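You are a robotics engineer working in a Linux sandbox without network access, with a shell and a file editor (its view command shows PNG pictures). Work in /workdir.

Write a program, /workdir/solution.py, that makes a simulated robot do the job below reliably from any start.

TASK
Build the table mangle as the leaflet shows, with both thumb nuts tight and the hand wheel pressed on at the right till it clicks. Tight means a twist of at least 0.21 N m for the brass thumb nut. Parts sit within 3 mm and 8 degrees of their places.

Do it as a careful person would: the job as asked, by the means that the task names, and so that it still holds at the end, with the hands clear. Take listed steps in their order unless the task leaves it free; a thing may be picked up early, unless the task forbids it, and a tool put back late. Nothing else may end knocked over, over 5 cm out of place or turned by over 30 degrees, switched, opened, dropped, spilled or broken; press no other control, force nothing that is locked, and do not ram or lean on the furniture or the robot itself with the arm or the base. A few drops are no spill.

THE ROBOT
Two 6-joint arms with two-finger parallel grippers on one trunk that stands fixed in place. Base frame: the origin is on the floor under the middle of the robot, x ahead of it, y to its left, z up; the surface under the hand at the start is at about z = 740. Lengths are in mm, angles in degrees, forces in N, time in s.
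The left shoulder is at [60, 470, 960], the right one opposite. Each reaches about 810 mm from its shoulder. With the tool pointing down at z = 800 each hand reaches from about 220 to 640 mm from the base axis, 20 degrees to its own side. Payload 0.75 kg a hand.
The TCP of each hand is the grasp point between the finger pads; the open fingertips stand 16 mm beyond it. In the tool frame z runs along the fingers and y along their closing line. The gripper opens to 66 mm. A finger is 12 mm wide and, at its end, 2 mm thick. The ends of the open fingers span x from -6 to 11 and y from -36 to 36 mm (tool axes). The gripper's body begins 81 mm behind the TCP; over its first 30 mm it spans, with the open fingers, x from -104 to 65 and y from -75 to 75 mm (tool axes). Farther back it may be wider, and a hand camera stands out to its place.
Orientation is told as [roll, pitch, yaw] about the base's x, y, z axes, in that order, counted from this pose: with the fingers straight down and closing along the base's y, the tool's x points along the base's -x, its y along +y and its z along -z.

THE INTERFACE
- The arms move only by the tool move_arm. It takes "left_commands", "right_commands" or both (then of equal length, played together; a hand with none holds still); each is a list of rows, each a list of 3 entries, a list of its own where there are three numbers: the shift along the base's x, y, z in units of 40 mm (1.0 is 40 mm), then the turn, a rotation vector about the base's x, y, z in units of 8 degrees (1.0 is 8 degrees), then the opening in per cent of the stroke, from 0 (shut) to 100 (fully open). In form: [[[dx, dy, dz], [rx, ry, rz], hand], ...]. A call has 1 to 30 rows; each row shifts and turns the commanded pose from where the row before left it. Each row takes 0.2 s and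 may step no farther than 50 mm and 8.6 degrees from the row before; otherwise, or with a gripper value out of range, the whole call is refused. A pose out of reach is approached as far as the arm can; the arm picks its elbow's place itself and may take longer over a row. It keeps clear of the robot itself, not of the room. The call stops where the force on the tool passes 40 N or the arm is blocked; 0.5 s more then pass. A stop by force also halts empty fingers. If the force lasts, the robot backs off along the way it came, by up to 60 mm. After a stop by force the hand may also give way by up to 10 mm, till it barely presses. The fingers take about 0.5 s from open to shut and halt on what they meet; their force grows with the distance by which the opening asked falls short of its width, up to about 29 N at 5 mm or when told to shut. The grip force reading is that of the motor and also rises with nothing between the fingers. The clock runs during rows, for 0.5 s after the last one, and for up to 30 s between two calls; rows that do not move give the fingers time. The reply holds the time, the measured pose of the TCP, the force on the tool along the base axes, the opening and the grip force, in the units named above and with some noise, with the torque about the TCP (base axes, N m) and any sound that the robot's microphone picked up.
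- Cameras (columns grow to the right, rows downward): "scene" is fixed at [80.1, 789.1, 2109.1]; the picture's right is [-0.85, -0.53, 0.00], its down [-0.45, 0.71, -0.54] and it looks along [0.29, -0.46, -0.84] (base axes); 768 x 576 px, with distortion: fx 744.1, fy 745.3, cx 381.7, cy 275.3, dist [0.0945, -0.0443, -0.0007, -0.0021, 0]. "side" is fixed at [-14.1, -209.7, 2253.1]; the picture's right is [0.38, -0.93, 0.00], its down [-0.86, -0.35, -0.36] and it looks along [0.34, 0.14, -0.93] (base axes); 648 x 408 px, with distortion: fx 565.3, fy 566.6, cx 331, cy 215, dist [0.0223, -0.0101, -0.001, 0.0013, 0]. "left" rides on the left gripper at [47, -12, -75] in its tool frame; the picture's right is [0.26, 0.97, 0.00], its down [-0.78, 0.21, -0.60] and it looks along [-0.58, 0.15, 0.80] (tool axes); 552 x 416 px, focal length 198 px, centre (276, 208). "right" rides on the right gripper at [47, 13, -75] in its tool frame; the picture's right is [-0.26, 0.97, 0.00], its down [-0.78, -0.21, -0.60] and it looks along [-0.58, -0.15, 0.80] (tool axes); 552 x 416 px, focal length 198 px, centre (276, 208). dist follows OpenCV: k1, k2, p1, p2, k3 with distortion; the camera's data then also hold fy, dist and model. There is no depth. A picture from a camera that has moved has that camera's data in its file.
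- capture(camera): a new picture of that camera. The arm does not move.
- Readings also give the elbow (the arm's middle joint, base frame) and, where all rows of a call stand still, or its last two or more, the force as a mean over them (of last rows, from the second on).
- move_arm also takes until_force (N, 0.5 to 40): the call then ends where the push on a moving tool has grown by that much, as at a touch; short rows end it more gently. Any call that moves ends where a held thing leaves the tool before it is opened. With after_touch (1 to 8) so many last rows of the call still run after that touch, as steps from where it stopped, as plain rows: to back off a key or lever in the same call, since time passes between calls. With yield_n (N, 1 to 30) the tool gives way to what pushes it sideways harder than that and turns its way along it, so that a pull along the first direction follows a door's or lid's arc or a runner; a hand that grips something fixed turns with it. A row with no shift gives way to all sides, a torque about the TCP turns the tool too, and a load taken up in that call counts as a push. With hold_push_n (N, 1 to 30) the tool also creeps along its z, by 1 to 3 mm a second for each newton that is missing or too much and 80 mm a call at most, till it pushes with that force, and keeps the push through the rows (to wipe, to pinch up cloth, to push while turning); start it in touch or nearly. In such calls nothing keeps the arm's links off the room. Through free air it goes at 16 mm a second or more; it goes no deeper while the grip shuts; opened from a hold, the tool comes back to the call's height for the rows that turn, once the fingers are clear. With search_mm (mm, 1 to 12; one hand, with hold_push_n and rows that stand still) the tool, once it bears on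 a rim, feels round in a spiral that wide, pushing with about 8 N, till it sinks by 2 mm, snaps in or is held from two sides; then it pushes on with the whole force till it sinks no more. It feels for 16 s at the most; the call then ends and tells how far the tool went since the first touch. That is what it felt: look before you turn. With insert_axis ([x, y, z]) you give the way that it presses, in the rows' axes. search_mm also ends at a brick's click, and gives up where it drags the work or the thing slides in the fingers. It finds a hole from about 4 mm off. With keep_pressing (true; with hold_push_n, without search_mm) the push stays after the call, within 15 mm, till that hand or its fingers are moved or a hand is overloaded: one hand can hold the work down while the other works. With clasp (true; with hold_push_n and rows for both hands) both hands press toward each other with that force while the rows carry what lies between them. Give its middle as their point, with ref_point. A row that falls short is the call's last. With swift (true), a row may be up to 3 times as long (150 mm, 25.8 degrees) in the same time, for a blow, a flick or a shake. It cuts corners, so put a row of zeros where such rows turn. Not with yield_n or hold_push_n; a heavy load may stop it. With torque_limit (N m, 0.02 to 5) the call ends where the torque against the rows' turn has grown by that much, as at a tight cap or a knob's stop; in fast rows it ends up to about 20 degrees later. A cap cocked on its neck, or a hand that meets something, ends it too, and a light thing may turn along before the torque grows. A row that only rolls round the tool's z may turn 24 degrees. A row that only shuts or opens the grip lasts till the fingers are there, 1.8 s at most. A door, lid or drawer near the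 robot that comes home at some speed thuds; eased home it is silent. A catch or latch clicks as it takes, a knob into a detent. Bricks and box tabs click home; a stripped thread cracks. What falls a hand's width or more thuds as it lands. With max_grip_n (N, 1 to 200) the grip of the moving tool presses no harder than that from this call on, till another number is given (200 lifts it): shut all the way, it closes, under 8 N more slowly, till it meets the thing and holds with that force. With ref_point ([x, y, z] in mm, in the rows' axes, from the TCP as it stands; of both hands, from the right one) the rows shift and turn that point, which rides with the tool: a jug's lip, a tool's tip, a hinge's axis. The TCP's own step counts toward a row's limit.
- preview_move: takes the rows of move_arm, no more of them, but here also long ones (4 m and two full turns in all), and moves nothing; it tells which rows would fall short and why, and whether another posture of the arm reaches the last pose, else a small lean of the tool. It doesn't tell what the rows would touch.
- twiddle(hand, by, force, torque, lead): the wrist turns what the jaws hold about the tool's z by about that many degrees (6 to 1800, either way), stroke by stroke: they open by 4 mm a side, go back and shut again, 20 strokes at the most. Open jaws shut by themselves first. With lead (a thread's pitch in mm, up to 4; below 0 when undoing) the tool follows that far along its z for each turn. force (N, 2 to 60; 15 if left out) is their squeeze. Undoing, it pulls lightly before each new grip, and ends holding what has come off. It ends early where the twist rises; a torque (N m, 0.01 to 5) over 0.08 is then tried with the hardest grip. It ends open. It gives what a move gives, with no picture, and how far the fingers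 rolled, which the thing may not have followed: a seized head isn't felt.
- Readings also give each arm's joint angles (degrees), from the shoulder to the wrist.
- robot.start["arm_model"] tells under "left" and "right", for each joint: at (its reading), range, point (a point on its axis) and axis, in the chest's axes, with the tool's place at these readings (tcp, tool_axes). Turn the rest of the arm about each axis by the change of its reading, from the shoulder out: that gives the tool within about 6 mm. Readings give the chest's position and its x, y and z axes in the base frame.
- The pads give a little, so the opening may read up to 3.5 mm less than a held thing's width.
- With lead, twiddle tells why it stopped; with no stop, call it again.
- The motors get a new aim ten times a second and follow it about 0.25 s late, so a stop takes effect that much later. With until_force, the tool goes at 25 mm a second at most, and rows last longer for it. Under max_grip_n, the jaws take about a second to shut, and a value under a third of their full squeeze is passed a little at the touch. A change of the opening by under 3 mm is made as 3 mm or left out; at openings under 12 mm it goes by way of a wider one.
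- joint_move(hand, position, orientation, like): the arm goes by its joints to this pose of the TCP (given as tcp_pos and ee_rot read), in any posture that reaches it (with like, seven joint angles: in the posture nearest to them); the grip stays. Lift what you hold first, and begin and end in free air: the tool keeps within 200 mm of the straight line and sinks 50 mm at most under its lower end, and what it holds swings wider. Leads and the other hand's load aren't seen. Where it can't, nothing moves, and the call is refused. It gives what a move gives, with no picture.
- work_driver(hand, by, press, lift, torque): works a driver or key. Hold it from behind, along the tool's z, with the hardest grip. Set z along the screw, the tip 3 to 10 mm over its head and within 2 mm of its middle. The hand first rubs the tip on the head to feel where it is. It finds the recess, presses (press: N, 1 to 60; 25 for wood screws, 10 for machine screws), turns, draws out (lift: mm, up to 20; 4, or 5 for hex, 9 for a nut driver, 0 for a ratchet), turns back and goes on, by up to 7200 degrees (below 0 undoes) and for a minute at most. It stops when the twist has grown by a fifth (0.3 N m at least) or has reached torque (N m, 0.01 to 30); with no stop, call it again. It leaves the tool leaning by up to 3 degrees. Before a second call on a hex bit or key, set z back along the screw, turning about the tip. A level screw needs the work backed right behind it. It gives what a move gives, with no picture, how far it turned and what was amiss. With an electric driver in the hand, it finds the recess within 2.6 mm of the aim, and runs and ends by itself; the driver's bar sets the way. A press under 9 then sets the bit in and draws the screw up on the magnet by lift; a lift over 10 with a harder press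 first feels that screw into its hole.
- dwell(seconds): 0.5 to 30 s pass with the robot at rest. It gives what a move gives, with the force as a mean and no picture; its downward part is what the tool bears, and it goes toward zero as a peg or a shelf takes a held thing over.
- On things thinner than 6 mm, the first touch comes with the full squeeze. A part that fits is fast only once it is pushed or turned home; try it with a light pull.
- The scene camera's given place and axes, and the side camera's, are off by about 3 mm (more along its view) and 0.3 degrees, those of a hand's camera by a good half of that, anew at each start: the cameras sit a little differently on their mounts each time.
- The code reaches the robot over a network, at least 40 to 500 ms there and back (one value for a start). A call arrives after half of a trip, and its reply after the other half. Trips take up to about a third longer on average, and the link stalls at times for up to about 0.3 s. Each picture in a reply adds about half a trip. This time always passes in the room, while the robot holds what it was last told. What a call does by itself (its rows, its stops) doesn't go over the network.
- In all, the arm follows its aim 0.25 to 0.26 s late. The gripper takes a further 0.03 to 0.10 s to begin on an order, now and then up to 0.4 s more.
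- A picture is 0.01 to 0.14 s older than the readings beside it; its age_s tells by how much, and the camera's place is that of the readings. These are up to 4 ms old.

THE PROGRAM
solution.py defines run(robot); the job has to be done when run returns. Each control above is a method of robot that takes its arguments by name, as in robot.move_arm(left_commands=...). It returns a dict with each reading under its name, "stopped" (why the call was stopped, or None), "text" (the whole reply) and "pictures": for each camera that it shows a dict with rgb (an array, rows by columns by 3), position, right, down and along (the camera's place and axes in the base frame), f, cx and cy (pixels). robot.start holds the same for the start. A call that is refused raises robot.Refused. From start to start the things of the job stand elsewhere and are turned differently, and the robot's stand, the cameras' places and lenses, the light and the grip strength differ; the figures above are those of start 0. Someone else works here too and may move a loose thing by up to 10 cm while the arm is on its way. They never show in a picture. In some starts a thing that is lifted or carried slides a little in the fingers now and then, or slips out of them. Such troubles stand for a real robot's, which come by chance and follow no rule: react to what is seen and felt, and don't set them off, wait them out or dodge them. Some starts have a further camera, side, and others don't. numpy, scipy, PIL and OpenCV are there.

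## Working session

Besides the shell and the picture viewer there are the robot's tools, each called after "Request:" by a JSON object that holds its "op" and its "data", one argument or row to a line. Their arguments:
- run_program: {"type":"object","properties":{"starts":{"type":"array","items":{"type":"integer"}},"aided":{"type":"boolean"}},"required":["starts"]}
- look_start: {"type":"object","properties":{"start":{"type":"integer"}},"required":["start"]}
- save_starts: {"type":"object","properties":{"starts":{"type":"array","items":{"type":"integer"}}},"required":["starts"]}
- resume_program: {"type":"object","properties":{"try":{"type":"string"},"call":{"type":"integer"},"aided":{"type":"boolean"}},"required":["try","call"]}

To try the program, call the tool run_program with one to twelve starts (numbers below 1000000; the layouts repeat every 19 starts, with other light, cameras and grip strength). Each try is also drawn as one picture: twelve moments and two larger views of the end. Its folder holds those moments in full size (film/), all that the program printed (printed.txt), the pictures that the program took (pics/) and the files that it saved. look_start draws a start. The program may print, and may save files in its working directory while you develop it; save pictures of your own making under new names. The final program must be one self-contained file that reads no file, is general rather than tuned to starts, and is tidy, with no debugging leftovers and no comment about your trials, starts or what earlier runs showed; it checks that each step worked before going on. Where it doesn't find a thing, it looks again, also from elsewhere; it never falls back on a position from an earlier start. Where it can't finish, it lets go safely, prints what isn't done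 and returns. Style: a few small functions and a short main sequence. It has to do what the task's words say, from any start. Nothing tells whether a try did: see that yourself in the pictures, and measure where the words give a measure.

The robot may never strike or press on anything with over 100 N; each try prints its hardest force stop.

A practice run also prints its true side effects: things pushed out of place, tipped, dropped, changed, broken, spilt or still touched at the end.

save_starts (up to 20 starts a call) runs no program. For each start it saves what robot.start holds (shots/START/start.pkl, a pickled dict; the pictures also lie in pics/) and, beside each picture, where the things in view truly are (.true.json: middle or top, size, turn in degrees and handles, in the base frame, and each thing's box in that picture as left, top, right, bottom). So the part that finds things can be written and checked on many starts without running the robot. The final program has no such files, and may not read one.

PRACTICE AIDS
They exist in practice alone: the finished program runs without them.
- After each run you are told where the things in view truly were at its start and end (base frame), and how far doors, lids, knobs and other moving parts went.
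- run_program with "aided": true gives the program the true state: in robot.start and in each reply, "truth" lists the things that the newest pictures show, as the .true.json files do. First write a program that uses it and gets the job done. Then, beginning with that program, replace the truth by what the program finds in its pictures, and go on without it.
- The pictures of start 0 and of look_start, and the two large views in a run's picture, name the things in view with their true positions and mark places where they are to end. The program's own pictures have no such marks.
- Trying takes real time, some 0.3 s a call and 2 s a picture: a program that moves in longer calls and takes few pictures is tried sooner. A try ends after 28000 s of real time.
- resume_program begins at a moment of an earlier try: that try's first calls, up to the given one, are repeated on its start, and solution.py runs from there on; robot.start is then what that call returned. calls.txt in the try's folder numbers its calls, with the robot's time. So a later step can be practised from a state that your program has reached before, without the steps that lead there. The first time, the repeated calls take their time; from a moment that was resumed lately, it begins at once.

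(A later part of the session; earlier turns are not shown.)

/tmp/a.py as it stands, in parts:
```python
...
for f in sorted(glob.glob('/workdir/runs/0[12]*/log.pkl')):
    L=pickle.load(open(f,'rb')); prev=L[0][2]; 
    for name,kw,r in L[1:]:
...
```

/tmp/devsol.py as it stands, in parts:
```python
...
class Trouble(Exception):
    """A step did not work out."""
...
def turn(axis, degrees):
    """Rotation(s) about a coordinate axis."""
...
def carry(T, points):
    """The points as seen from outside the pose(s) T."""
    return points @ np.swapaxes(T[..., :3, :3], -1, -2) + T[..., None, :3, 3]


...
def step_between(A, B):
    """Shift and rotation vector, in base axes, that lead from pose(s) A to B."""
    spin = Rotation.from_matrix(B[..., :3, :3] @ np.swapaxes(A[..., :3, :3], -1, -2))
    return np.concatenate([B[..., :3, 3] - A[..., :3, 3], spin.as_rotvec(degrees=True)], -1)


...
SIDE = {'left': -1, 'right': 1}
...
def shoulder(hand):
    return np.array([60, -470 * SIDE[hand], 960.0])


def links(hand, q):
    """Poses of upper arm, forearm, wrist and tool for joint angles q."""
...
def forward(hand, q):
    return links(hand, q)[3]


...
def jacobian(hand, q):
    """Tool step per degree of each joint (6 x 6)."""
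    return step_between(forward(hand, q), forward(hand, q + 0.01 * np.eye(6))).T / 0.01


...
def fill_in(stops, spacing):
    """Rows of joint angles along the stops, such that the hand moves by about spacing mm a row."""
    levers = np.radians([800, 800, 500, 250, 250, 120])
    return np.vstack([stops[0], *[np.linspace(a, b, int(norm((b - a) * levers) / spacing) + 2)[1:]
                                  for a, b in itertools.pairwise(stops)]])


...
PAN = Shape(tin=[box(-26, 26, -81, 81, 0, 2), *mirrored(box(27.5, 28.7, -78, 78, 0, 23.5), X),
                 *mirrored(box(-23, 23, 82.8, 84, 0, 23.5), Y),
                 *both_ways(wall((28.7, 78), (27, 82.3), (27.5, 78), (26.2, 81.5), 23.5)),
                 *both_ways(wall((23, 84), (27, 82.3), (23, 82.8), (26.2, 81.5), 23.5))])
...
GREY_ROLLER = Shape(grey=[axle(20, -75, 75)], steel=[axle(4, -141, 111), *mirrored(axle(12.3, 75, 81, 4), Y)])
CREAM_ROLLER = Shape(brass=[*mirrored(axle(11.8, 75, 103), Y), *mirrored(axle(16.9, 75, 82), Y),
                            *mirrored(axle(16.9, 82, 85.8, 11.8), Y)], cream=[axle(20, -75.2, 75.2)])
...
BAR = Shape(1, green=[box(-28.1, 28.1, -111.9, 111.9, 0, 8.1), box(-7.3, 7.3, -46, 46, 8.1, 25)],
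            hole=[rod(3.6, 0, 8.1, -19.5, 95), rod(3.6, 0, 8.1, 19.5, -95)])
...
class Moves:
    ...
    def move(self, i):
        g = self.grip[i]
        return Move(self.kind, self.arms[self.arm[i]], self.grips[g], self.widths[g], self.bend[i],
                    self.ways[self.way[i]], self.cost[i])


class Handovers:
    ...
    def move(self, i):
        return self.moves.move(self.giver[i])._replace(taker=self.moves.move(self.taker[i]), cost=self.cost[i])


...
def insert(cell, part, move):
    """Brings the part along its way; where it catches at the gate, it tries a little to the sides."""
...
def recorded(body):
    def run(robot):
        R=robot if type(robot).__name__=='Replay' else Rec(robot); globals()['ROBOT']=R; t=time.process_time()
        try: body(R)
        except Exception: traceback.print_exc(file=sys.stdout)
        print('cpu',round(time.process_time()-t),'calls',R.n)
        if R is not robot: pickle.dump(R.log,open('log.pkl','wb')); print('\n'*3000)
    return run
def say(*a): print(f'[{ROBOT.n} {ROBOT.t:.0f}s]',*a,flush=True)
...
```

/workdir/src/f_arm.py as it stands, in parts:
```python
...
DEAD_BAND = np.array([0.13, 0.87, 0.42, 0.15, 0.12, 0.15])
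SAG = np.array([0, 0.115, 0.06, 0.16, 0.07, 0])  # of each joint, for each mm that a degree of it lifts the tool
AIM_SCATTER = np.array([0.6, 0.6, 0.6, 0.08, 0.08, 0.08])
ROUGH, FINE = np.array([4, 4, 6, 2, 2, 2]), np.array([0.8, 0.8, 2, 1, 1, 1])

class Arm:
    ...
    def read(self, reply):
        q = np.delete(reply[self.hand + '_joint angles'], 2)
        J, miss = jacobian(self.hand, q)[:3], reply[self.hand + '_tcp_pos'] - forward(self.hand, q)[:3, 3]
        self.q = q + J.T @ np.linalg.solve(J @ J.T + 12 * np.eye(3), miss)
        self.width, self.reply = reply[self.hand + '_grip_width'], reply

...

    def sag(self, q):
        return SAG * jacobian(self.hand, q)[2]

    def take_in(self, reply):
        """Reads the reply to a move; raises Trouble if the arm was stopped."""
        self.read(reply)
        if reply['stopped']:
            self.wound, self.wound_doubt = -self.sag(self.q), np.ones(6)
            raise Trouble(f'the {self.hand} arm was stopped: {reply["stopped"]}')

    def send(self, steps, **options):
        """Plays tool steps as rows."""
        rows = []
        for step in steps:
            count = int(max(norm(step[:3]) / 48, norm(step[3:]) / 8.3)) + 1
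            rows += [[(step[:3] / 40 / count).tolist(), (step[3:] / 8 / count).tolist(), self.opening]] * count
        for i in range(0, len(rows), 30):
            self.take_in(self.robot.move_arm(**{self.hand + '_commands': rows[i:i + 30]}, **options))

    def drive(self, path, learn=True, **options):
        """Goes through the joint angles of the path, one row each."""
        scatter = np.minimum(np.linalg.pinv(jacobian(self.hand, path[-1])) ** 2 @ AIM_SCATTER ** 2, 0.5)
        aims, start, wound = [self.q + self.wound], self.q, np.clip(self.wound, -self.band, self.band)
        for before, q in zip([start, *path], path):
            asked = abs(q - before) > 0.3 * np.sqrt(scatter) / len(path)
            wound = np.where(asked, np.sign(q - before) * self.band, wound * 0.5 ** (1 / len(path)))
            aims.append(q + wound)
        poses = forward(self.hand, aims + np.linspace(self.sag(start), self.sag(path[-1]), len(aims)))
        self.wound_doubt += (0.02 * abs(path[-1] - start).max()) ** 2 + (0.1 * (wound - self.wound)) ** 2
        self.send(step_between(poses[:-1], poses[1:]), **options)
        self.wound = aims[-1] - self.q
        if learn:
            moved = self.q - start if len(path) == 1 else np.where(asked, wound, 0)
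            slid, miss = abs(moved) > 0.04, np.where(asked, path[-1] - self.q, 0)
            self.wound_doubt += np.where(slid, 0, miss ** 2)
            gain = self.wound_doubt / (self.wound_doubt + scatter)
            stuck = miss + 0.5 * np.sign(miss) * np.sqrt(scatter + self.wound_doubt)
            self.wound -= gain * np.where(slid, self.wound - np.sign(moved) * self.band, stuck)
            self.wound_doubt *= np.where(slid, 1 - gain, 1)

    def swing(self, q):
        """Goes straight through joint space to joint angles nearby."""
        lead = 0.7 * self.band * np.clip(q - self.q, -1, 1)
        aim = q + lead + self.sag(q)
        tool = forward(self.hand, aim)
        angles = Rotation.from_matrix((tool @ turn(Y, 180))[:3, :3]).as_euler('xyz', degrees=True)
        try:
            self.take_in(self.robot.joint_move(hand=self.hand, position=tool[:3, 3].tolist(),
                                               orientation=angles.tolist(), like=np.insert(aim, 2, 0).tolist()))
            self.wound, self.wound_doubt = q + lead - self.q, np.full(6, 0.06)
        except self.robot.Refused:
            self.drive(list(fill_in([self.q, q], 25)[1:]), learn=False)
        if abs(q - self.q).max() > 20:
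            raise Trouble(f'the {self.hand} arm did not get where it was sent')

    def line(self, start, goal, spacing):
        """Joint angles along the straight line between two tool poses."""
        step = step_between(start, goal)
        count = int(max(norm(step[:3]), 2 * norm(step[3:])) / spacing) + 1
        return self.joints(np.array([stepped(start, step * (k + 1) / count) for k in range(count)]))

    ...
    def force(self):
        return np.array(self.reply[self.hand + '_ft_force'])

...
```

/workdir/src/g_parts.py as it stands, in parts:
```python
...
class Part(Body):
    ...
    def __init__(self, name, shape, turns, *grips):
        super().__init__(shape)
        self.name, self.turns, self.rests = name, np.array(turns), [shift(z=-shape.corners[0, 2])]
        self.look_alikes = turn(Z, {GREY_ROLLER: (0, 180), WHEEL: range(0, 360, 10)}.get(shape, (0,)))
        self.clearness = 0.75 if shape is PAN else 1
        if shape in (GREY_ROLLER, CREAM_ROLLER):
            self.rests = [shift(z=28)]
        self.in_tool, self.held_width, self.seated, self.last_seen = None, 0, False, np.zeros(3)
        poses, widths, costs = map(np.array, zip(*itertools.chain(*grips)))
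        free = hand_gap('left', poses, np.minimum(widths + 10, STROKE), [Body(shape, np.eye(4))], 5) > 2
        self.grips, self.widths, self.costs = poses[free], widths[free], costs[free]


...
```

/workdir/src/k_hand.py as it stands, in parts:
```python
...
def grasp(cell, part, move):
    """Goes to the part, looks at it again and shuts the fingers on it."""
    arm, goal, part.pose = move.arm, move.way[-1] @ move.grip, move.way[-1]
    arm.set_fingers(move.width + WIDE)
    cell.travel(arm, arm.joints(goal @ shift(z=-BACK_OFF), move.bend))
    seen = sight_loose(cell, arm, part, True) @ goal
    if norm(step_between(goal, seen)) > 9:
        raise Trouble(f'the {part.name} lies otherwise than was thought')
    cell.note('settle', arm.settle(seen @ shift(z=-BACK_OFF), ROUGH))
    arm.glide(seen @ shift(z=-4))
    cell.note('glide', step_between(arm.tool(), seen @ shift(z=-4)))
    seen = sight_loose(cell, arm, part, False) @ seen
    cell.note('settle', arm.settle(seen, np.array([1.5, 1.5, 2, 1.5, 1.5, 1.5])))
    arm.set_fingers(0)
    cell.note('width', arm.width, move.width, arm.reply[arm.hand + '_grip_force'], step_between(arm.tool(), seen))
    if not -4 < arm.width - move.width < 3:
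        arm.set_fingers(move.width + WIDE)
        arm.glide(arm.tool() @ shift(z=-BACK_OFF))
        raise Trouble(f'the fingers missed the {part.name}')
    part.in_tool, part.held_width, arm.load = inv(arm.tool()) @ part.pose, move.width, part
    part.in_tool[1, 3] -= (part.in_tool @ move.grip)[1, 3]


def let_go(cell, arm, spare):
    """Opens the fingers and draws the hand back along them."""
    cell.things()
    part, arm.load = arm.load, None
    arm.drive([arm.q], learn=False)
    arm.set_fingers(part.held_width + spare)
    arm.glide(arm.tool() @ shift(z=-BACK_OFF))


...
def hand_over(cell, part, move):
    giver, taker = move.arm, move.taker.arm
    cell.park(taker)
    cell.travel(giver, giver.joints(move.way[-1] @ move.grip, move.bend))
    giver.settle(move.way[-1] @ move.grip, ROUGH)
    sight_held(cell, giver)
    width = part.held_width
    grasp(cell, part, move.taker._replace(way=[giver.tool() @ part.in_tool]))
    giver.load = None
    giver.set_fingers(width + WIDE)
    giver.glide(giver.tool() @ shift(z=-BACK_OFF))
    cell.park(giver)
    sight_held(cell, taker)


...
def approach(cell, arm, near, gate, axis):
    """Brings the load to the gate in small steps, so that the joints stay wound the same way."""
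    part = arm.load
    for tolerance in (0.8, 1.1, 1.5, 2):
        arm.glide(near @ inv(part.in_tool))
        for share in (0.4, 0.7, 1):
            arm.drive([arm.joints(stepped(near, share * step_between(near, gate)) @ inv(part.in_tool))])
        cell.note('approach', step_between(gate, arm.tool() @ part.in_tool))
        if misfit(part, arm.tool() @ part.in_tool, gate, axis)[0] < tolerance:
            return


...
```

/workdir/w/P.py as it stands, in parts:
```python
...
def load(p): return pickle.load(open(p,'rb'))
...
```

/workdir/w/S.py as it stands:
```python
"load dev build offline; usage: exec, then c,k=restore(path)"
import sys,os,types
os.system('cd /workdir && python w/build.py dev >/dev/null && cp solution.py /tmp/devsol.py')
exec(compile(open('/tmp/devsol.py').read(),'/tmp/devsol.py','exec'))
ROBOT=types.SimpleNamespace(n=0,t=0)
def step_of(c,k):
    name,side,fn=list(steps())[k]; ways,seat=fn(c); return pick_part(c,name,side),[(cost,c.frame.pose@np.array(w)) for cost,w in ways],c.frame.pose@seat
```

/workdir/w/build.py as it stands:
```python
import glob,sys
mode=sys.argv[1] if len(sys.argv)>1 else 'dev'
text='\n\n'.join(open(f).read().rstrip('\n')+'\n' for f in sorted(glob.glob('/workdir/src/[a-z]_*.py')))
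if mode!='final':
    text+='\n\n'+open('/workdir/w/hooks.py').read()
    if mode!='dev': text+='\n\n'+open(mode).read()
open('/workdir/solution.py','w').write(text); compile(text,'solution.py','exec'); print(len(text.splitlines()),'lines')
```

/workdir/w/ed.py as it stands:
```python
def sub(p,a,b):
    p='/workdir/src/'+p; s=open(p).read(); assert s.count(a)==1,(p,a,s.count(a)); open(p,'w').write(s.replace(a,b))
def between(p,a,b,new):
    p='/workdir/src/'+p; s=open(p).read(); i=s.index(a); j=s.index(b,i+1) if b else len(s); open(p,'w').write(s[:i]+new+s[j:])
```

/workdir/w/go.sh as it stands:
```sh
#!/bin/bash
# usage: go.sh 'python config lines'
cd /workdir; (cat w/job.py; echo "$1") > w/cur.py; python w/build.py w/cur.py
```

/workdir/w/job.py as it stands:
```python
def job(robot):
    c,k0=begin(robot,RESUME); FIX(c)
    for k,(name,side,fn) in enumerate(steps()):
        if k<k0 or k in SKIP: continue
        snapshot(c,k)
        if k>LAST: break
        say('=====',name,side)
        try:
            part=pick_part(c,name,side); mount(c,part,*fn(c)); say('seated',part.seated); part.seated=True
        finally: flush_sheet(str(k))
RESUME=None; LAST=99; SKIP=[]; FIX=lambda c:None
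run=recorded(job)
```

```bash
cd /workdir; sed -i "s/    L=pickle.load(open(f,'rb')); prev=L\[0\]\[2\]; /    L=pickle.load(open(f,'rb'))\n    if len(L[0])!=3: continue\n    prev=L[0][2]/" /tmp/a.py; python /tmp/a.py | tail -70; ls runs/*/log.pkl
```

```text
014 move 28 r dt 6.4 q2 59.0->57.8 lag nan G 9.1->8.9 w 66.1 [-4.  -1.6  1. ]
014 move 24 r dt 5.7 q2 57.8->45.1 lag nan G 8.9->8.0 w 66.1 [-2.2 -2.7  1.5]
014 move 20 r dt 4.9 q2 66.7->61.8 lag nan G 9.5->9.3 w 66.1 [ 0.1 -0.9  0.7]
014 move 4 r dt 1.6 q2 61.8->58.4 lag nan G 9.3->8.9 w 66.1 [ 3.5  5.1 -2.1]
014 move 21 r dt 5.1 q2 58.4->48.7 lag nan G 8.9->8.2 w 66.1 [-2.9 -1.2  0.6]
014 move 18 r dt 4.4 q2 48.3->16.4 lag nan G 8.3->5.4 w 66.1 [ 0.7  3.  -0.3]
014 move 19 r dt 4.5 q2 64.1->-7.1 lag nan G 9.2->3.5 w 66.1 [1.9 0.2 1.9]
014 move 16 l dt 4.2 q2 58.1->30.1 lag nan G 9.0->7.4 w 65.9 [-3.5  0.6  0.7]
014 move 24 r dt 5.8 q2 64.4->60.7 lag nan G 9.7->9.4 w 65.9 [-2.   0.   0.3]
014 move 30 r dt 7.2 q2 60.7->40.7 lag nan G 9.4->8.3 w 65.9 [ 4.3  2.3 -1.2]
014 move 25 r dt 5.8 q2 40.7->34.3 lag nan G 8.3->7.7 w 65.9 [-1.1 -2.7  0.8]
014 move 30 r dt 7.2 q2 63.0->45.2 lag nan G 9.6->8.7 w 65.9 [ 3.3  5.1 -0.3]
014 move 30 r dt 6.6 q2 45.2->32.4 lag nan G 8.7->7.5 w 65.9 [-0.3 -1.4  1.1]
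014 move 9 r dt 2.9 q2 55.1->23.0 lag nan G 9.3->7.0 w 65.9 [ 1.9  3.5 -0.6]
014 move 6 l dt 2.1 q2 58.3->50.2 lag nan G 8.5->7.7 w 65.9 [ 3.1  0.7 -1.9]
014 move 25 l dt 5.8 q2 51.8->41.5 lag nan G 8.9->7.4 w 65.9 [-1.8  0.8  0.9]
014 move 26 l dt 6.1 q2 50.2->41.4 lag nan G 8.4->7.2 w 65.9 [-1.5  2.   0.9]
014 move 30 l dt 6.7 q2 63.2->1.7 lag nan G 9.2->4.4 w 65.9 [ 2.6 -1.1  3.3]
014 move 21 r dt 5.0 q2 67.2->61.2 lag nan G 9.4->9.2 w 65.9 [-2.8 -1.6  1.6]
014 move 29 r dt 6.7 q2 61.3->49.0 lag nan G 9.3->8.5 w 65.9 [-2.6 -2.3  1. ]
014 move 4 r dt 1.5 q2 58.0->48.9 lag nan G 9.0->8.2 w 65.9 [ 3.3  3.4 -2.3]
014 move 29 r dt 6.6 q2 52.6->47.3 lag nan G 8.6->8.0 w 65.9 [-2.2 -2.8  0.7]
014 move 15 r dt 3.9 q2 63.2->54.9 lag nan G 9.4->9.0 w 65.9 [-3.  -0.4  0.7]
014 move 19 r dt 4.6 q2 55.0->50.3 lag nan G 8.7->8.5 w 65.9 [-2.8 -2.2  0. ]
014 move 23 r dt 5.4 q2 50.3->35.5 lag nan G 8.5->6.8 w 65.9 [-1.6 -0.7  1. ]
014 move 14 r dt 4.6 q2 43.2->24.2 lag nan G 8.4->6.9 w 65.9 [ 1.8  2.1 -0.3]
014 move 14 r dt 4.7 q2 46.3->35.2 lag nan G 8.9->7.5 w 65.9 [ 1.6  3.1 -2.4]
014 move 15 r dt 4.8 q2 39.9->31.0 lag nan G 8.4->7.7 w 65.9 [3.8 3.1 0.1]
014 move 13 l dt 4.3 q2 56.5->46.2 lag nan G 9.0->8.7 w 65.9 [ 3.9 -1.3 -1. ]
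014 move 11 l dt 3.8 q2 46.2->36.5 lag nan G 8.7->7.7 w 65.9 [-3.2  0.2  0.5]
014 move 19 l dt 5.4 q2 64.5->56.5 lag nan G 9.6->8.1 w 65.9 [-2.8  1.3  1.5]
014 move 12 r dt 4.0 q2 64.2->59.8 lag nan G 9.3->8.7 w 65.9 [-3.2 -2.9  1.1]
014 move 18 r dt 5.2 q2 59.8->39.3 lag nan G 8.7->7.2 w 65.9 [-1.8 -0.8  0.9]
014 move 23 r dt 6.1 q2 56.4->32.9 lag nan G 8.8->6.9 w 65.9 [-1.3 -1.2  1.1]
014 move 19 r dt 5.4 q2 62.7->56.2 lag nan G 9.2->9.0 w 65.9 [-2.1 -1.9  1.6]
014 move 24 r dt 6.6 q2 56.2->43.7 lag nan G 9.0->7.7 w 65.9 [-0.3 -0.6  1. ]
015 move 2 l dt 1.0 q2 51.6->50.1 lag nan G 8.7->8.7 w 66.1 [ 6.9 -0.2  0.8]
015 move 30 l dt 7.1 q2 50.1->5.8 lag nan G 8.7->5.3 w 66.1 [ 2.8  0.1 -0.9]
015 move 30 r dt 7.1 q2 56.4->47.2 lag nan G 9.5->9.0 w 66.1 [3.1 6.1 0.9]
015 move 29 r dt 7.0 q2 46.4->39.2 lag nan G 8.9->8.1 w 66.1 [ 1.5  2.7 -1.4]
015 move 15 r dt 4.3 q2 49.1->16.9 lag nan G 9.0->6.2 w 66.1 [3.6 3.2 1.2]
015 move 6 l dt 1.8 q2 56.8->50.2 lag nan G 8.9->8.5 w 33.3 [ 2.5 -3.8 -1.8]
019 move 5 l dt 1.6 q2 38.8->37.2 lag nan G 8.5->8.4 w 0.0 [ 2.  -0.9 -1.6]
019 move 5 l dt 1.6 q2 37.2->34.2 lag nan G 8.4->8.2 w 0.0 [ 0.5 -0.3 -0.8]
019 move 5 l dt 1.6 q2 47.4->44.4 lag nan G 9.2->9.0 w 0.0 [ 2.7 -2.2  0.1]
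019 move 5 l dt 1.6 q2 48.6->47.1 lag nan G 9.3->9.2 w 0.0 [1.9 0.  0.1]
019 join 0 l dt 4.3 q2 47.1->44.3 lag -2.3 G 9.2->8.5 w 0.0 [-0.3 -0.7 -1.5]
019 move 5 l dt 1.6 q2 48.4->47.2 lag nan G 8.9->8.8 w 0.0 [-0.2  0.6 -0.8]
019 move 5 l dt 1.6 q2 47.2->44.2 lag nan G 8.8->8.5 w 0.0 [ 2.8 -0.9  0. ]
019 move 5 l dt 1.6 q2 48.5->47.1 lag nan G 8.9->8.8 w 0.0 [ 0.6  0.3 -1.6]
019 join 0 l dt 3.9 q2 47.1->29.2 lag -2.2 G 8.8->7.2 w 0.0 [3.9 0.1 1.5]
020 join 0 l dt 1.6 q2 56.7->44.5 lag -2.7 G 8.9->8.3 w 66.1 [ 2.4 -5.4  0.3]
020 join 0 l dt 1.6 q2 44.5->40.1 lag -2.1 G 8.3->8.1 w 66.1 [ 5.6 -3.3  1.1]
020 join 0 l dt 1.3 q2 47.8->42.5 lag -2.4 G 8.5->8.2 w 66.1 [ 4.9 -0.4  0. ]
020 join 0 l dt 1.9 q2 49.6->20.1 lag -1.8 G 8.5->6.5 w 66.1 [ 4.7 -0.5  0.8]
020 join 0 r dt 2.4 q2 54.4->47.3 lag -2.5 G 9.3->8.9 w 66.1 [ 2.4  4.2 -1.6]
020 join 0 r dt 1.9 q2 47.3->39.5 lag -2.3 G 8.9->7.9 w 66.1 [ 2.3  2.4 -2. ]
020 join 0 r dt 2.0 q2 47.8->43.3 lag -2.5 G 8.8->8.4 w 66.1 [ 2.2  2.7 -1.3]
020 join 0 r dt 1.6 q2 43.3->38.1 lag -2.3 G 8.4->8.0 w 66.1 [ 1.3  4.2 -1.3]
020 join 0 r dt 2.1 q2 55.0->46.3 lag -2.5 G 9.3->8.8 w 66.1 [ 4.6  3.6 -0.8]
020 join 0 r dt 1.5 q2 46.3->37.0 lag -2.4 G 8.8->7.9 w 66.1 [ 3.1  2.4 -1.5]
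020 join 0 r dt 2.2 q2 37.1->32.2 lag -2.2 G 8.3->7.8 w 66.1 [ 0.4  0.7 -1.5]
020 move 6 l dt 1.8 q2 48.2->42.3 lag nan G 8.3->8.0 w 8.4 [ 3.2 -2.6 -1.7]
021 move 2 l dt 0.9 q2 45.9->44.5 lag nan G 8.7->8.6 w 24.4 [ 0.4 -1.  -1.6]
021 move 5 l dt 1.6 q2 56.4->50.0 lag nan G 8.9->8.5 w 33.3 [ 2.9 -2.9 -1.6]
021 move 3 l dt 1.6 q2 49.9->43.9 lag nan G 8.5->8.1 w 39.2 [ 1.6 -2.7 -2. ]
023 move 3 l dt 1.5 q2 49.9->43.9 lag nan G 8.5->8.2 w 39.2 [ 1.4 -3.7 -1.4]
023 move 4 l dt 1.4 q2 62.0->60.4 lag nan G 9.3->9.2 w 39.5 [ 0.9  0.1 -5. ]
023 move 2 l dt 1.9 q2 60.4->59.2 lag nan G 9.2->9.2 w 39.5 [ 1.6 -0.1 -5.4]
023 join 0 l dt 1.3 q2 57.2->56.1 lag -11.7 G 9.1->9.0 w 39.5 [-6.   0.8 -3.8]
runs/008_start2/log.pkl
runs/009_start2/log.pkl
runs/010_start2/log.pkl
runs/013_start2/log.pkl
runs/014_start20/log.pkl
runs/014_start24/log.pkl
runs/014_start26/log.pkl
runs/015_start20/log.pkl
runs/016_start20/log.pkl
runs/017_start20/log.pkl
runs/018_start20/log.pkl
runs/019_start20/log.pkl
runs/020_start20/log.pkl
runs/021_start20/log.pkl
runs/022_start20/log.pkl
runs/023_start20/log.pkl
```

```bash
cd /workdir; cat > w/cur.py <<'E'
def job(robot):
    def show(tag,r): say(tag,np.array(r['left_tcp_pos']),np.delete(r['left_joint angles'],2),np.array(r['left_ft_force']),r['stopped']); return r
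    def rows(n,d): return show(f'rows {n} {d}',robot.move_arm(left_commands=[[[x/40 for x in d],[0,0,0],0]]*n))
    r=show('start',robot.start) if 'left_tcp_pos' in robot.start else None
    for k in range(2): rows(10,(0,0,4))
    show('dwell',robot.dwell(seconds=1))
    rows(3,(0,0,16)); show('dwell',robot.dwell(seconds=1)); r=show('dwell',robot.dwell(seconds=1))
    def jm(q):
        tool=forward('left',q); angles = Rotation.from_matrix((tool @ turn(Y, 180))[:3, :3]).as_euler('xyz', degrees=True)
        return show(f'jm {q}',robot.joint_move(hand='left',position=tool[:3,3].tolist(),orientation=angles.tolist(),like=np.insert(q,2,0).tolist()))
    q=np.delete(r['left_joint angles'],2)
    jm(q+[0,-10,0,0,0,0]); show('dwell',robot.dwell(seconds=1)); r=show('dwell',robot.dwell(seconds=1))
    jm(np.array([0,10,90,0,70,-68.])); show('dwell',robot.dwell(seconds=1))
    jm(np.array([0,-10,90,0,90,-68.])); show('dwell',robot.dwell(seconds=1))
    jm(np.array([0,40,40,0,80,-68.])); show('dwell',robot.dwell(seconds=1))
    for k in range(2): rows(2,(0,0,20)); show('dwell',robot.dwell(seconds=1))
run=recorded(job)
E
python w/build.py w/cur.py
```

```text
1656 lines
```

Request:
{"op": "resume_program", "data": {
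  "try": "023_start20",
  "call": 294
}}

```text
start 20: the program ran to its end; ended at 379 s after 19 calls; force stops 1, the hardest at 76 N; side effects: mangle drive is still touched; picture: runs/024_start20/film.png
truly, at the start (base frame, mm): drip pan middle [412.0, -161.0, 752.0], turned -107.0 degrees; wooden bearing middle [413.0, 309.0, 753.0], turned -79.0 degrees; pressure block middle [469.0, 88.0, 754.0], turned -125.0 degrees; rubber buffer middle [412.0, 21.0, 752.0], turned -70.0 degrees; wooden bearing middle [423.0, 239.0, 753.0], turned -70.0 degrees; pressure block middle [463.0, 170.0, 754.0], turned -108.0 degrees; rubber buffer middle [471.0, -40.0, 752.0], turned -72.0 degrees; grey roller middle [694.0, 465.0, 768.0], turned -152.0 degrees; cream roller middle [612.0, 438.0, 768.0], turned 28.0 degrees; top bar middle [491.0, 451.0, 753.0], turned -91.0 degrees; feed board middle [385.0, 477.0, 746.0], turned -81.0 degrees; brass thumb nut middle [562.0, -89.0, 748.0], turned -70.0 degrees; brass thumb nut middle [502.0, -142.0, 748.0], turned -125.0 degrees; hand wheel middle [596.0, -208.0, 757.0], turned -103.0 degrees
truly, at the end (base frame, mm): drip pan middle [591.0, 147.0, 764.0], turned -90.0 degrees; wooden bearing middle [590.0, 245.0, 803.0], turned -90.0 degrees; pressure block middle [469.0, 88.0, 754.0], turned -125.0 degrees; rubber buffer middle [412.0, 21.0, 752.0], turned -70.0 degrees; wooden bearing middle [590.0, 55.0, 803.0], turned -90.0 degrees; pressure block middle [377.0, 171.0, 755.0], turned -112.0 degrees; rubber buffer middle [471.0, -40.0, 752.0], turned -72.0 degrees; grey roller middle [653.0, 462.0, 930.0], turned -141.0 degrees; cream roller middle [557.0, 434.0, 768.0], turned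 -150.0 degrees; top bar middle [460.0, 444.0, 753.0], turned -77.0 degrees; feed board middle [385.0, 477.0, 746.0], turned -81.0 degrees; brass thumb nut middle [562.0, -89.0, 748.0], turned -70.0 degrees; brass thumb nut middle [502.0, -142.0, 748.0], turned -125.0 degrees; hand wheel middle [596.0, -208.0, 757.0], turned -103.0 degrees; roller rest middle [594.0, 455.0, 748.0], turned -60.0 degrees
```

```bash
cd /workdir; grep -v '^$' runs/024_start20/printed.txt | tail -30; tail -20 runs/024_start20/calls.txt
```

```text
[0 0s] start [683.2 474.6 795.1] [ -0.8  60.4  42.2   1.3  65.8 -68.2] [ 1.3  0.5 -5.5] None
[1 353s] rows 10 (0, 0, 4) [686.6 474.6 834.9] [ -0.8  59.2  36.9   1.3  72.4 -68.2] [ 1.1 -0.5 -5.1] None
[2 355s] rows 10 (0, 0, 4) [690.  474.9 881.1] [ -0.8  59.2  28.2   1.2  80.4 -68.1] [ 1.5  0.6 -4.8] None
[3 357s] dwell [690.  474.9 881.1] [ -0.8  59.2  28.2   1.2  80.4 -68.1] [ 1.8  0.2 -5. ] None
[4 358s] rows 3 (0, 0, 16) [692.  474.8 925.9] [ -0.8  62.1  14.    1.2  90.  -67.9] [-1.2 -0.2 -2.9] None
[5 359s] dwell [692.2 474.9 926.7] [ -0.8  62.1  13.9   1.2  90.1 -67.9] [-1.8  0.4 -3.3] None
[6 361s] dwell [692.2 474.9 926.7] [ -0.8  62.1  13.9   1.2  90.1 -67.9] [-1.7  0.5 -2.4] None
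[7 362s] jm [ -0.8  52.1  13.9   1.2  90.1 -67.9] [690.7 475.4 943.1] [ -0.9  61.2  12.6   1.1  91.4 -67.9] [  4.2   0.  -10. ] None
[8 363s] dwell [689.3 475.5 920.9] [ -0.8  62.7  13.6   1.   91.  -67.9] [ 4.   0.3 -4.9] stopped (left hand): the arm was blocked; the commanded pose is now the measured one
[9 364s] dwell [689.2 475.5 922.6] [ -0.8  62.4  13.8   1.   90.9 -67.9] [ 2.   0.5 -4.7] None
[10 366s] jm [  0.  10.  90.   0.  70. -68.] [642.6 475.7 836.8] [ -0.8  58.5  37.2   0.7  85.1 -67.8] [-5.  -1.2 -4.4] stopped (left hand): the arm was blocked; the commanded pose is now the measured one
[11 367s] dwell [643.1 475.4 837.9] [ -0.8  58.5  37.    0.7  85.3 -67.8] [-5.6 -0.6 -2.7] None
[12 369s] jm [  0. -10.  90.   0.  90. -68.] [589.  476.4 805.3] [ -0.9  55.1  50.8   0.5  85.6 -67.1] [ 0.7  0.  -3.7] stopped (left hand): the force on the tool passed its limit at 76 N (the readings are from after the stop); the commanded pose is now the measured one
[13 371s] dwell [573.6 475.6 796.4] [ -0.8  54.5  54.1   0.5  85.7 -66.5] [5.2 0.1 0.3] None
[14 372s] jm [  0.  40.  40.   0.  80. -68.] [644.3 470.5 848.1] [  0.   54.5  42.7   0.   80.5 -67.9] [-2.2  0.  -3.4] stopped (left hand): the arm was blocked; the commanded pose is now the measured one
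[15 374s] dwell [645.2 470.5 848.8] [  0.   54.5  42.6   0.   80.4 -67.9] [ 0.6 -0.1 -2.7] None
[16 374s] rows 2 (0, 0, 20) [645.4 470.6 880.8] [  0.   54.7  36.1   0.   87.4 -67.9] [-2.9 -0.3 -4.1] None
[17 376s] dwell [645.4 470.6 881.1] [  0.   54.7  36.    0.   87.4 -67.9] [-3.1  0.8 -4.3] None
[18 377s] rows 2 (0, 0, 20) [648.8 470.5 931.4] [  0.   57.3  21.4   0.   98.5 -67.9] [-5.1 -0.3 -3.6] None
[19 379s] dwell [648.6 470.5 931.4] [  0.   57.4  21.2   0.   98.7 -67.9] [-4.8  0.5 -4. ] None
cpu 0 calls 19
294 350.1 s move_arm
295 352.6 s move_arm
296 355.2 s move_arm
297 356.8 s dwell
298 357.8 s move_arm
299 359.4 s dwell
300 361.0 s dwell
301 362.0 s joint_move
302 362.7 s dwell
303 364.3 s dwell
304 365.8 s joint_move
305 367.4 s dwell
306 369.0 s joint_move
307 370.6 s dwell
308 371.9 s joint_move
309 373.5 s dwell
310 374.5 s move_arm
311 376.2 s dwell
312 377.2 s move_arm
313 378.8 s dwell
```

View /workdir/runs/024_start20/film.png

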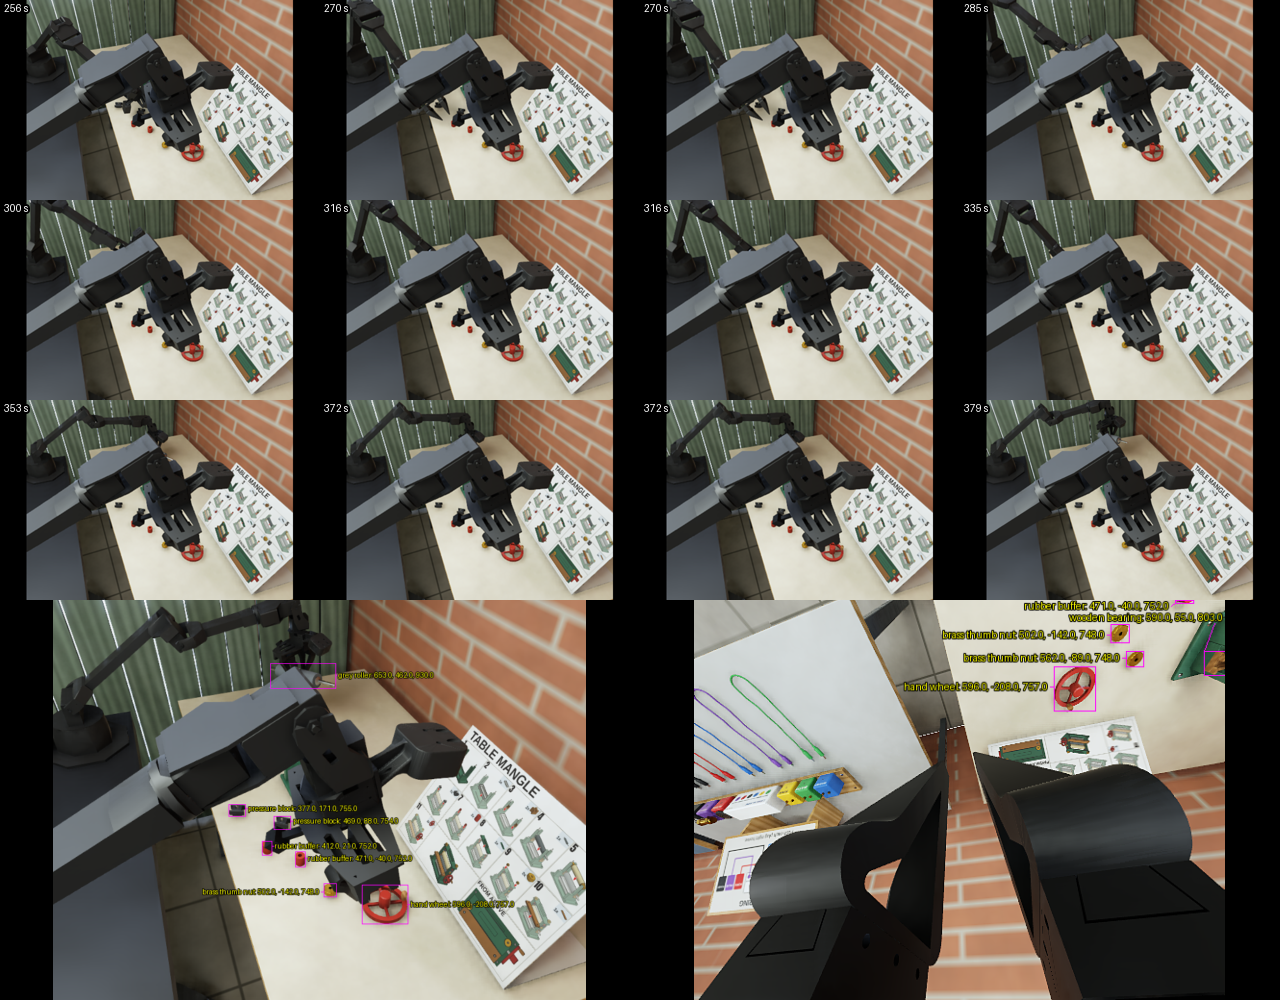

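```bash
cd /workdir; cat > w/cur.py <<'E'
def job(robot):
    S={}
    def show(tag,r): S['q']=np.delete(r['left_joint angles'],2); say(tag,np.array(r['left_tcp_pos']),S['q'],np.array(r['left_ft_force']),'lag',S['aim']-S['q'],r['stopped']); return r
    def jrows(dq,n):
        qs=np.linspace(S['aim'],S['aim']+dq,n+1); P=forward('left',qs); st=step_between(P[:-1],P[1:]); S['aim']=qs[-1]
        r=robot.move_arm(left_commands=[[(s[:3]/40).tolist(),(s[3:]/8).tolist(),0] for s in st]); show(f'jrows {dq} {n}',r)
        if r['stopped']: S['aim']=S['q']; raise Trouble('stop')
    def dwell(): show('dwell',robot.dwell(seconds=1))
    S['aim']=np.array([-0.8,60.4,42.2,1.3,65.8,-68.2])+[0,-3.2,-1.1,0.1,0.1,-0.2]
    jrows([0,0,-8,0,8,0],8)
    jrows([0,-3,0,0,0,0],10); dwell()
    jrows([0,-3,0,0,0,0],3); dwell()
    jrows([0,-6,0,0,0,0],3); dwell()
    jrows([0,-10,0,0,0,0],4); dwell()
    def jm(q):
        S['aim']=q
        tool=forward('left',q); angles = Rotation.from_matrix((tool @ turn(Y, 180))[:3, :3]).as_euler('xyz', degrees=True)
        return show(f'jm {q}',robot.joint_move(hand='left',position=tool[:3,3].tolist(),orientation=angles.tolist(),like=np.insert(q,2,0).tolist()))
    jm(S['aim']+[0,-8,0,0,0,0]); dwell()
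    jm(S['aim']+[0,-12,0,0,0,0]); dwell()
run=recorded(job)
E
python w/build.py w/cur.py
```

```text
1660 lines
```

Request:
{"op": "resume_program", "data": {
  "try": "023_start20",
  "call": 294
}}

```text
start 20: the program ran to its end; ended at 361 s after 6 calls; force stops 0; side effects: mangle drive is still touched; picture: runs/025_start20/film.png
truly, at the start (base frame, mm): drip pan middle [412.0, -161.0, 752.0], turned -107.0 degrees; wooden bearing middle [413.0, 309.0, 753.0], turned -79.0 degrees; pressure block middle [469.0, 88.0, 754.0], turned -125.0 degrees; rubber buffer middle [412.0, 21.0, 752.0], turned -70.0 degrees; wooden bearing middle [423.0, 239.0, 753.0], turned -70.0 degrees; pressure block middle [463.0, 170.0, 754.0], turned -108.0 degrees; rubber buffer middle [471.0, -40.0, 752.0], turned -72.0 degrees; grey roller middle [694.0, 465.0, 768.0], turned -152.0 degrees; cream roller middle [612.0, 438.0, 768.0], turned 28.0 degrees; top bar middle [491.0, 451.0, 753.0], turned -91.0 degrees; feed board middle [385.0, 477.0, 746.0], turned -81.0 degrees; brass thumb nut middle [562.0, -89.0, 748.0], turned -70.0 degrees; brass thumb nut middle [502.0, -142.0, 748.0], turned -125.0 degrees; hand wheel middle [596.0, -208.0, 757.0], turned -103.0 degrees
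truly, at the end (base frame, mm): drip pan middle [591.0, 147.0, 764.0], turned -90.0 degrees; wooden bearing middle [590.0, 245.0, 803.0], turned -90.0 degrees; pressure block middle [469.0, 88.0, 754.0], turned -125.0 degrees; rubber buffer middle [412.0, 21.0, 752.0], turned -70.0 degrees; wooden bearing middle [590.0, 55.0, 803.0], turned -90.0 degrees; pressure block middle [377.0, 171.0, 755.0], turned -112.0 degrees; rubber buffer middle [471.0, -40.0, 752.0], turned -72.0 degrees; grey roller middle [707.0, 466.0, 904.0], turned -6.0 degrees; cream roller middle [613.0, 439.0, 768.0], turned -152.0 degrees; top bar middle [491.0, 451.0, 753.0], turned -91.0 degrees; feed board middle [385.0, 477.0, 746.0], turned -81.0 degrees; brass thumb nut middle [562.0, -89.0, 748.0], turned -70.0 degrees; brass thumb nut middle [502.0, -142.0, 748.0], turned -125.0 degrees; hand wheel middle [596.0, -208.0, 757.0], turned -103.0 degrees; roller rest middle [650.0, 458.0, 748.0], turned -62.0 degrees
```

```bash
cd /workdir; grep -v '^$' runs/025_start20/printed.txt | tail -30
```

```text
[1 352s] jrows [0, 0, -8, 0, 8, 0] 8 [690.4 474.7 839.2] [ -0.8  60.5  33.6   1.3  74.2 -68.2] [ 2.6 -0.2 -4.3] lag [ 0.  -3.3 -0.5  0.1 -0.3 -0.2] None
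[2 355s] jrows [0, -3, 0, 0, 0, 0] 10 [696.3 474.1 874.7] [ -0.8  57.1  33.9   1.5  73.8 -68.6] [ 8.4  0.6 -4. ] lag [ 0.  -2.9 -0.8 -0.1  0.1  0.2] None
[3 357s] dwell [696.3 474.4 874.3] [ -0.8  57.   34.2   1.5  73.6 -68.6] [ 8.8  0.3 -4.1] lag [ 0.  -2.8 -1.1 -0.1  0.3  0.2] None
[4 358s] jrows [0, -3, 0, 0, 0, 0] 3 [699.4 474.7 907.3] [ -0.8  54.3  33.8   1.4  74.1 -68.6] [ 6.2  1.  -4. ] lag [ 0.  -3.1 -0.7  0.  -0.2  0.2] None
[5 359s] dwell [699.7 474.5 907.9] [ -0.8  54.   34.1   1.4  73.7 -68.6] [ 8.2 -0.9 -3.4] lag [ 0.  -2.8 -1.   0.   0.2  0.2] None
[6 361s] jrows [0, -6, 0, 0, 0, 0] 3 [699.8 474.7 912.6] [ -0.8  53.8  33.8   1.3  74.1 -68.6] [-2.5 -0.1 -2.5] lag [ 0.  -8.6 -0.7  0.1 -0.2  0.2] stopped in row 3 (left hand): the arm was blocked; the commanded pose is now the measured one
Traceback (most recent call last):
  File "solution.py", line 1596, in run
    try: body(R)
         ~~~~^^^
  File "solution.py", line 1652, in job
    jrows([0,-6,0,0,0,0],3); dwell()
    ~~~~~^^^^^^^^^^^^^^^^^^
  File "solution.py", line 1646, in jrows
    if r['stopped']: S['aim']=S['q']; raise Trouble('stop')
                                      ^^^^^^^^^^^^^^^^^^^^^
<run_path>.Trouble: stop
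cpu 0 calls 6
```

```bash
cd /workdir
cat > /tmp/e.py <<'E'
exec(open('/workdir/w/ed.py').read())
f='src/f_arm.py'
sub(f,"""SAG = np.array([0, 0.115, 0.06, 0.16, 0.07, 0])  # of each joint, for each mm that a degree of it lifts the tool
""","""SAG = np.array([0, 0.115, 0.06, 0.16, 0.07, 0])  # of each joint, for each mm that a degree of it lifts the tool
STIFFNESS = np.array([1.75, 3, 3, 0.5, 2.7, 0.1])  # N m a degree
""")
sub(f,"""    def sag(self, q):
        return SAG * jacobian(self.hand, q)[2]
""","""    def weight(self):
        return self.load.weight if self.load else 0

    def give(self, q, force):
        \"\"\"How far the joints' aims must lead for the tool to push with the force.\"\"\"
        return np.degrees(jacobian(self.hand, q)[:3].T @ force) / 1000 / STIFFNESS

    def sag(self, q):
        return SAG * jacobian(self.hand, q)[2] + self.give(q, [0, 0, self.weight()])

    def set_load(self, part):
        before, self.load = self.sag(self.q), part
        self.wound = self.wound + before - self.sag(self.q)

    def lifting_rate(self, q):
        \"\"\"Degrees a row by which the shoulder can rise; far out, it has little torque to spare.\"\"\"
        reach = [norm(link[..., :2, 3] - shoulder(self.hand)[:2], axis=-1) for link in links(self.hand, q)[1:]]
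        torque = np.dot([10.5, 7.9, 2.7 + self.weight()], reach) / 1000
        return np.maximum(0.55 * (12.3 - torque), 0.3)
""")
sub(f,"""    def send(self, steps, **options):
        \"\"\"Plays tool steps as rows.\"\"\"
        rows = []
        for step in steps:
            count = int(max(norm(step[:3]) / 48, norm(step[3:]) / 8.3)) + 1
""","""    def send(self, steps, lengths=itertools.repeat(0), **options):
        \"\"\"Plays tool steps as rows; each lasts at least its length, counted in rows.\"\"\"
        rows = []
        for step, length in zip(steps, lengths):
            count = int(max(norm(step[:3]) / 48, norm(step[3:]) / 8.3, length)) + 1
""")
sub(f,"""        self.send(step_between(poses[:-1], poses[1:]), **options)
        self.wound = aims[-1] - self.q
""","""        rises = -np.diff([start, *path], axis=0)[:, 1]
        self.send(step_between(poses[:-1], poses[1:]), rises / self.lifting_rate(np.array(path)), **options)
        self.wound = aims[-1] - self.q
""")
between(f,"    def swing(self, q):","    def line(self","""    def joint_move(self, q):
        \"\"\"Returns whether the robot took the move.\"\"\"
        lead = 0.7 * self.band * np.clip(q - self.q, -1, 1)
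        aim = q + lead + self.sag(q)
        tool = forward(self.hand, aim)
        angles = Rotation.from_matrix((tool @ turn(Y, 180))[:3, :3]).as_euler('xyz', degrees=True)
        try:
            self.take_in(self.robot.joint_move(hand=self.hand, position=tool[:3, 3].tolist(),
                                               orientation=angles.tolist(), like=np.insert(aim, 2, 0).tolist()))
        except self.robot.Refused:
            return False
        self.wound, self.wound_doubt = q + lead - self.q, np.full(6, 0.06)
        return True

    def swing(self, q):
        \"\"\"Goes straight through joint space to joint angles nearby; by rows where the shoulder needs time.\"\"\"
        heavy = q[1] < self.q[1] - 2 and self.lifting_rate(np.array([self.q, q])).min() < 2.2
        if heavy or not self.joint_move(q):
            self.drive(list(fill_in([self.q, q], 30)[1:]), learn=False)
        if abs(q - self.q).max() > 20:
            raise Trouble(f'the {self.hand} arm did not get where it was sent')

""")
sub('src/g_parts.py',"""        self.clearness = 0.75 if shape is PAN else 1
""","""        self.clearness = 0.75 if shape is PAN else 1
        self.weight = {GREY_ROLLER: 3.5, CREAM_ROLLER: 3.5, BAR: 1.5}.get(shape, 0)
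""")
f='src/k_hand.py'
sub(f,"""    part.in_tool, part.held_width, arm.load = inv(arm.tool()) @ part.pose, move.width, part
""","""    part.in_tool, part.held_width = inv(arm.tool()) @ part.pose, move.width
    arm.set_load(part)
""")
sub(f,"""    part, arm.load = arm.load, None
    arm.drive""","""    part = arm.load
    arm.set_load(None)
    arm.drive""")
sub(f,"    giver.load = None\n","    giver.set_load(None)\n")
E
cat w/ed.py; python /tmp/e.py; cat > /tmp/a.py <<'E'
exec(open('/workdir/w/S.py').read())
def grav(hand,q,W=0):
    up,fo,wr,to=links(hand,q)
    pts=[(0.7926,carry(up,np.array([[20.7,0,226.5]]))[0]),(0.322,carry(fo,np.array([[0,0,105.7]]))[0]),(0.415,carry(fo,np.array([[0,0,251.]]))[0]),(0.115,carry(wr,np.array([[0,0,47.]]))[0]),(0.594,carry(wr,np.array([[0,0,115.]]))[0]),(W,to[:3,3])]
    ax=turn(Z,SIDE[hand]*q[0])[:3,0]
    return sum(m*9.81*((p-shoulder(hand))@ax)/1000 for m,p in pts)
rng=np.random.default_rng(0); Q=rng.uniform([0,0,20,-90,20,0],[0,68,110,90,110,0],(300,6))
A=np.array([[norm(l[:2,3]-shoulder('left')[:2]) for l in links('left',q)[1:]] for q in Q])/1000; g=np.array([grav('left',q) for q in Q])
x=np.linalg.lstsq(A,g,rcond=None)[0]; print(x,np.std(A@x-g))
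E
python /tmp/a.py
```

```text
def sub(p,a,b):
    p='/workdir/src/'+p; s=open(p).read(); assert s.count(a)==1,(p,a,s.count(a)); open(p,'w').write(s.replace(a,b))
def between(p,a,b,new):
    p='/workdir/src/'+p; s=open(p).read(); i=s.index(a); j=s.index(b,i+1) if b else len(s); open(p,'w').write(s[:i]+new+s[j:])
[9.5 6.9 3.7] 0.07826367722550993Traceback (most recent call last):
  File "/tmp/e.py", line 3, in <module>
    sub(f,"""SAG = np.array([0, 0.115, 0.06, 0.16, 0.07, 0])  # of each joint, for each mm that a degree of it lifts the tool
    ~~~^^^^^^^^^^^^^^^^^^^^^^^^^^^^^^^^^^^^^^^^^^^^^^^^^^^^^^^^^^^^^^^^^^^^^^^^^^^^^^^^^^^^^^^^^^^^^^^^^^^^^^^^^^^^^^^^^^^^^^
    ""","""SAG = np.array([0, 0.115, 0.06, 0.16, 0.07, 0])  # of each joint, for each mm that a degree of it lifts the tool
    ^^^^^^^^^^^^^^^^^^^^^^^^^^^^^^^^^^^^^^^^^^^^^^^^^^^^^^^^^^^^^^^^^^^^^^^^^^^^^^^^^^^^^^^^^^^^^^^^^^^^^^^^^^^^^^^^^^^^^^^
    STIFFNESS = np.array([1.75, 3, 3, 0.5, 2.7, 0.1])  # N m a degree
    ^^^^^^^^^^^^^^^^^^^^^^^^^^^^^^^^^^^^^^^^^^^^^^^^^^^^^^^^^^^^^^^^^
    """)
    ^^^^
  File "<string>", line 2, in sub
FileNotFoundError: [Errno 2] No such file or directory: '/workdir/src/src/f_arm.py'
```

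```bash
cd /workdir; sed -i "s#'src/#'#g; s/\[10.5, 7.9, 2.7 + self/[9.5, 6.9, 3.7 + self/" /tmp/e.py; python /tmp/e.py; w/go.sh "RESUME='/workdir/runs/023_start20/snap_3.pkl'; LAST=9"
```

```text
1682 lines
```

Request:
{"op": "resume_program", "data": {
  "try": "023_start20",
  "call": 280
}}

```text
start 20: the program ran to its end; ended at 1006 s after 707 calls; force stops 0; side effects: none; picture: runs/026_start20/film.png
truly, at the start (base frame, mm): drip pan middle [412.0, -161.0, 752.0], turned -107.0 degrees; wooden bearing middle [413.0, 309.0, 753.0], turned -79.0 degrees; pressure block middle [469.0, 88.0, 754.0], turned -125.0 degrees; rubber buffer middle [412.0, 21.0, 752.0], turned -70.0 degrees; wooden bearing middle [423.0, 239.0, 753.0], turned -70.0 degrees; pressure block middle [463.0, 170.0, 754.0], turned -108.0 degrees; rubber buffer middle [471.0, -40.0, 752.0], turned -72.0 degrees; grey roller middle [694.0, 465.0, 768.0], turned -152.0 degrees; cream roller middle [612.0, 438.0, 768.0], turned 28.0 degrees; top bar middle [491.0, 451.0, 753.0], turned -91.0 degrees; feed board middle [385.0, 477.0, 746.0], turned -81.0 degrees; brass thumb nut middle [562.0, -89.0, 748.0], turned -70.0 degrees; brass thumb nut middle [502.0, -142.0, 748.0], turned -125.0 degrees; hand wheel middle [596.0, -208.0, 757.0], turned -103.0 degrees
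truly, at the end (base frame, mm): drip pan middle [591.0, 147.0, 764.0], turned -90.0 degrees; wooden bearing middle [590.0, 245.0, 803.0], turned -90.0 degrees; pressure block middle [590.0, 55.0, 876.0], turned -90.0 degrees; rubber buffer middle [412.0, 21.0, 752.0], turned -70.0 degrees; wooden bearing middle [590.0, 55.0, 803.0], turned -90.0 degrees; rubber buffer middle [475.0, -39.0, 752.0], turned -62.0 degrees; grey roller middle [591.0, 136.0, 810.0], turned 0.0 degrees; cream roller middle [589.0, 149.0, 850.0], turned 0.0 degrees; top bar middle [491.0, 451.0, 753.0], turned -91.0 degrees; feed board middle [385.0, 477.0, 746.0], turned -81.0 degrees; brass thumb nut middle [562.0, -89.0, 748.0], turned -70.0 degrees; brass thumb nut middle [502.0, -142.0, 748.0], turned -125.0 degrees; hand wheel middle [596.0, -208.0, 757.0], turned -103.0 degrees; mangle leaflet middle [811.0, -235.0, 873.0], turned -92.0 degrees
```

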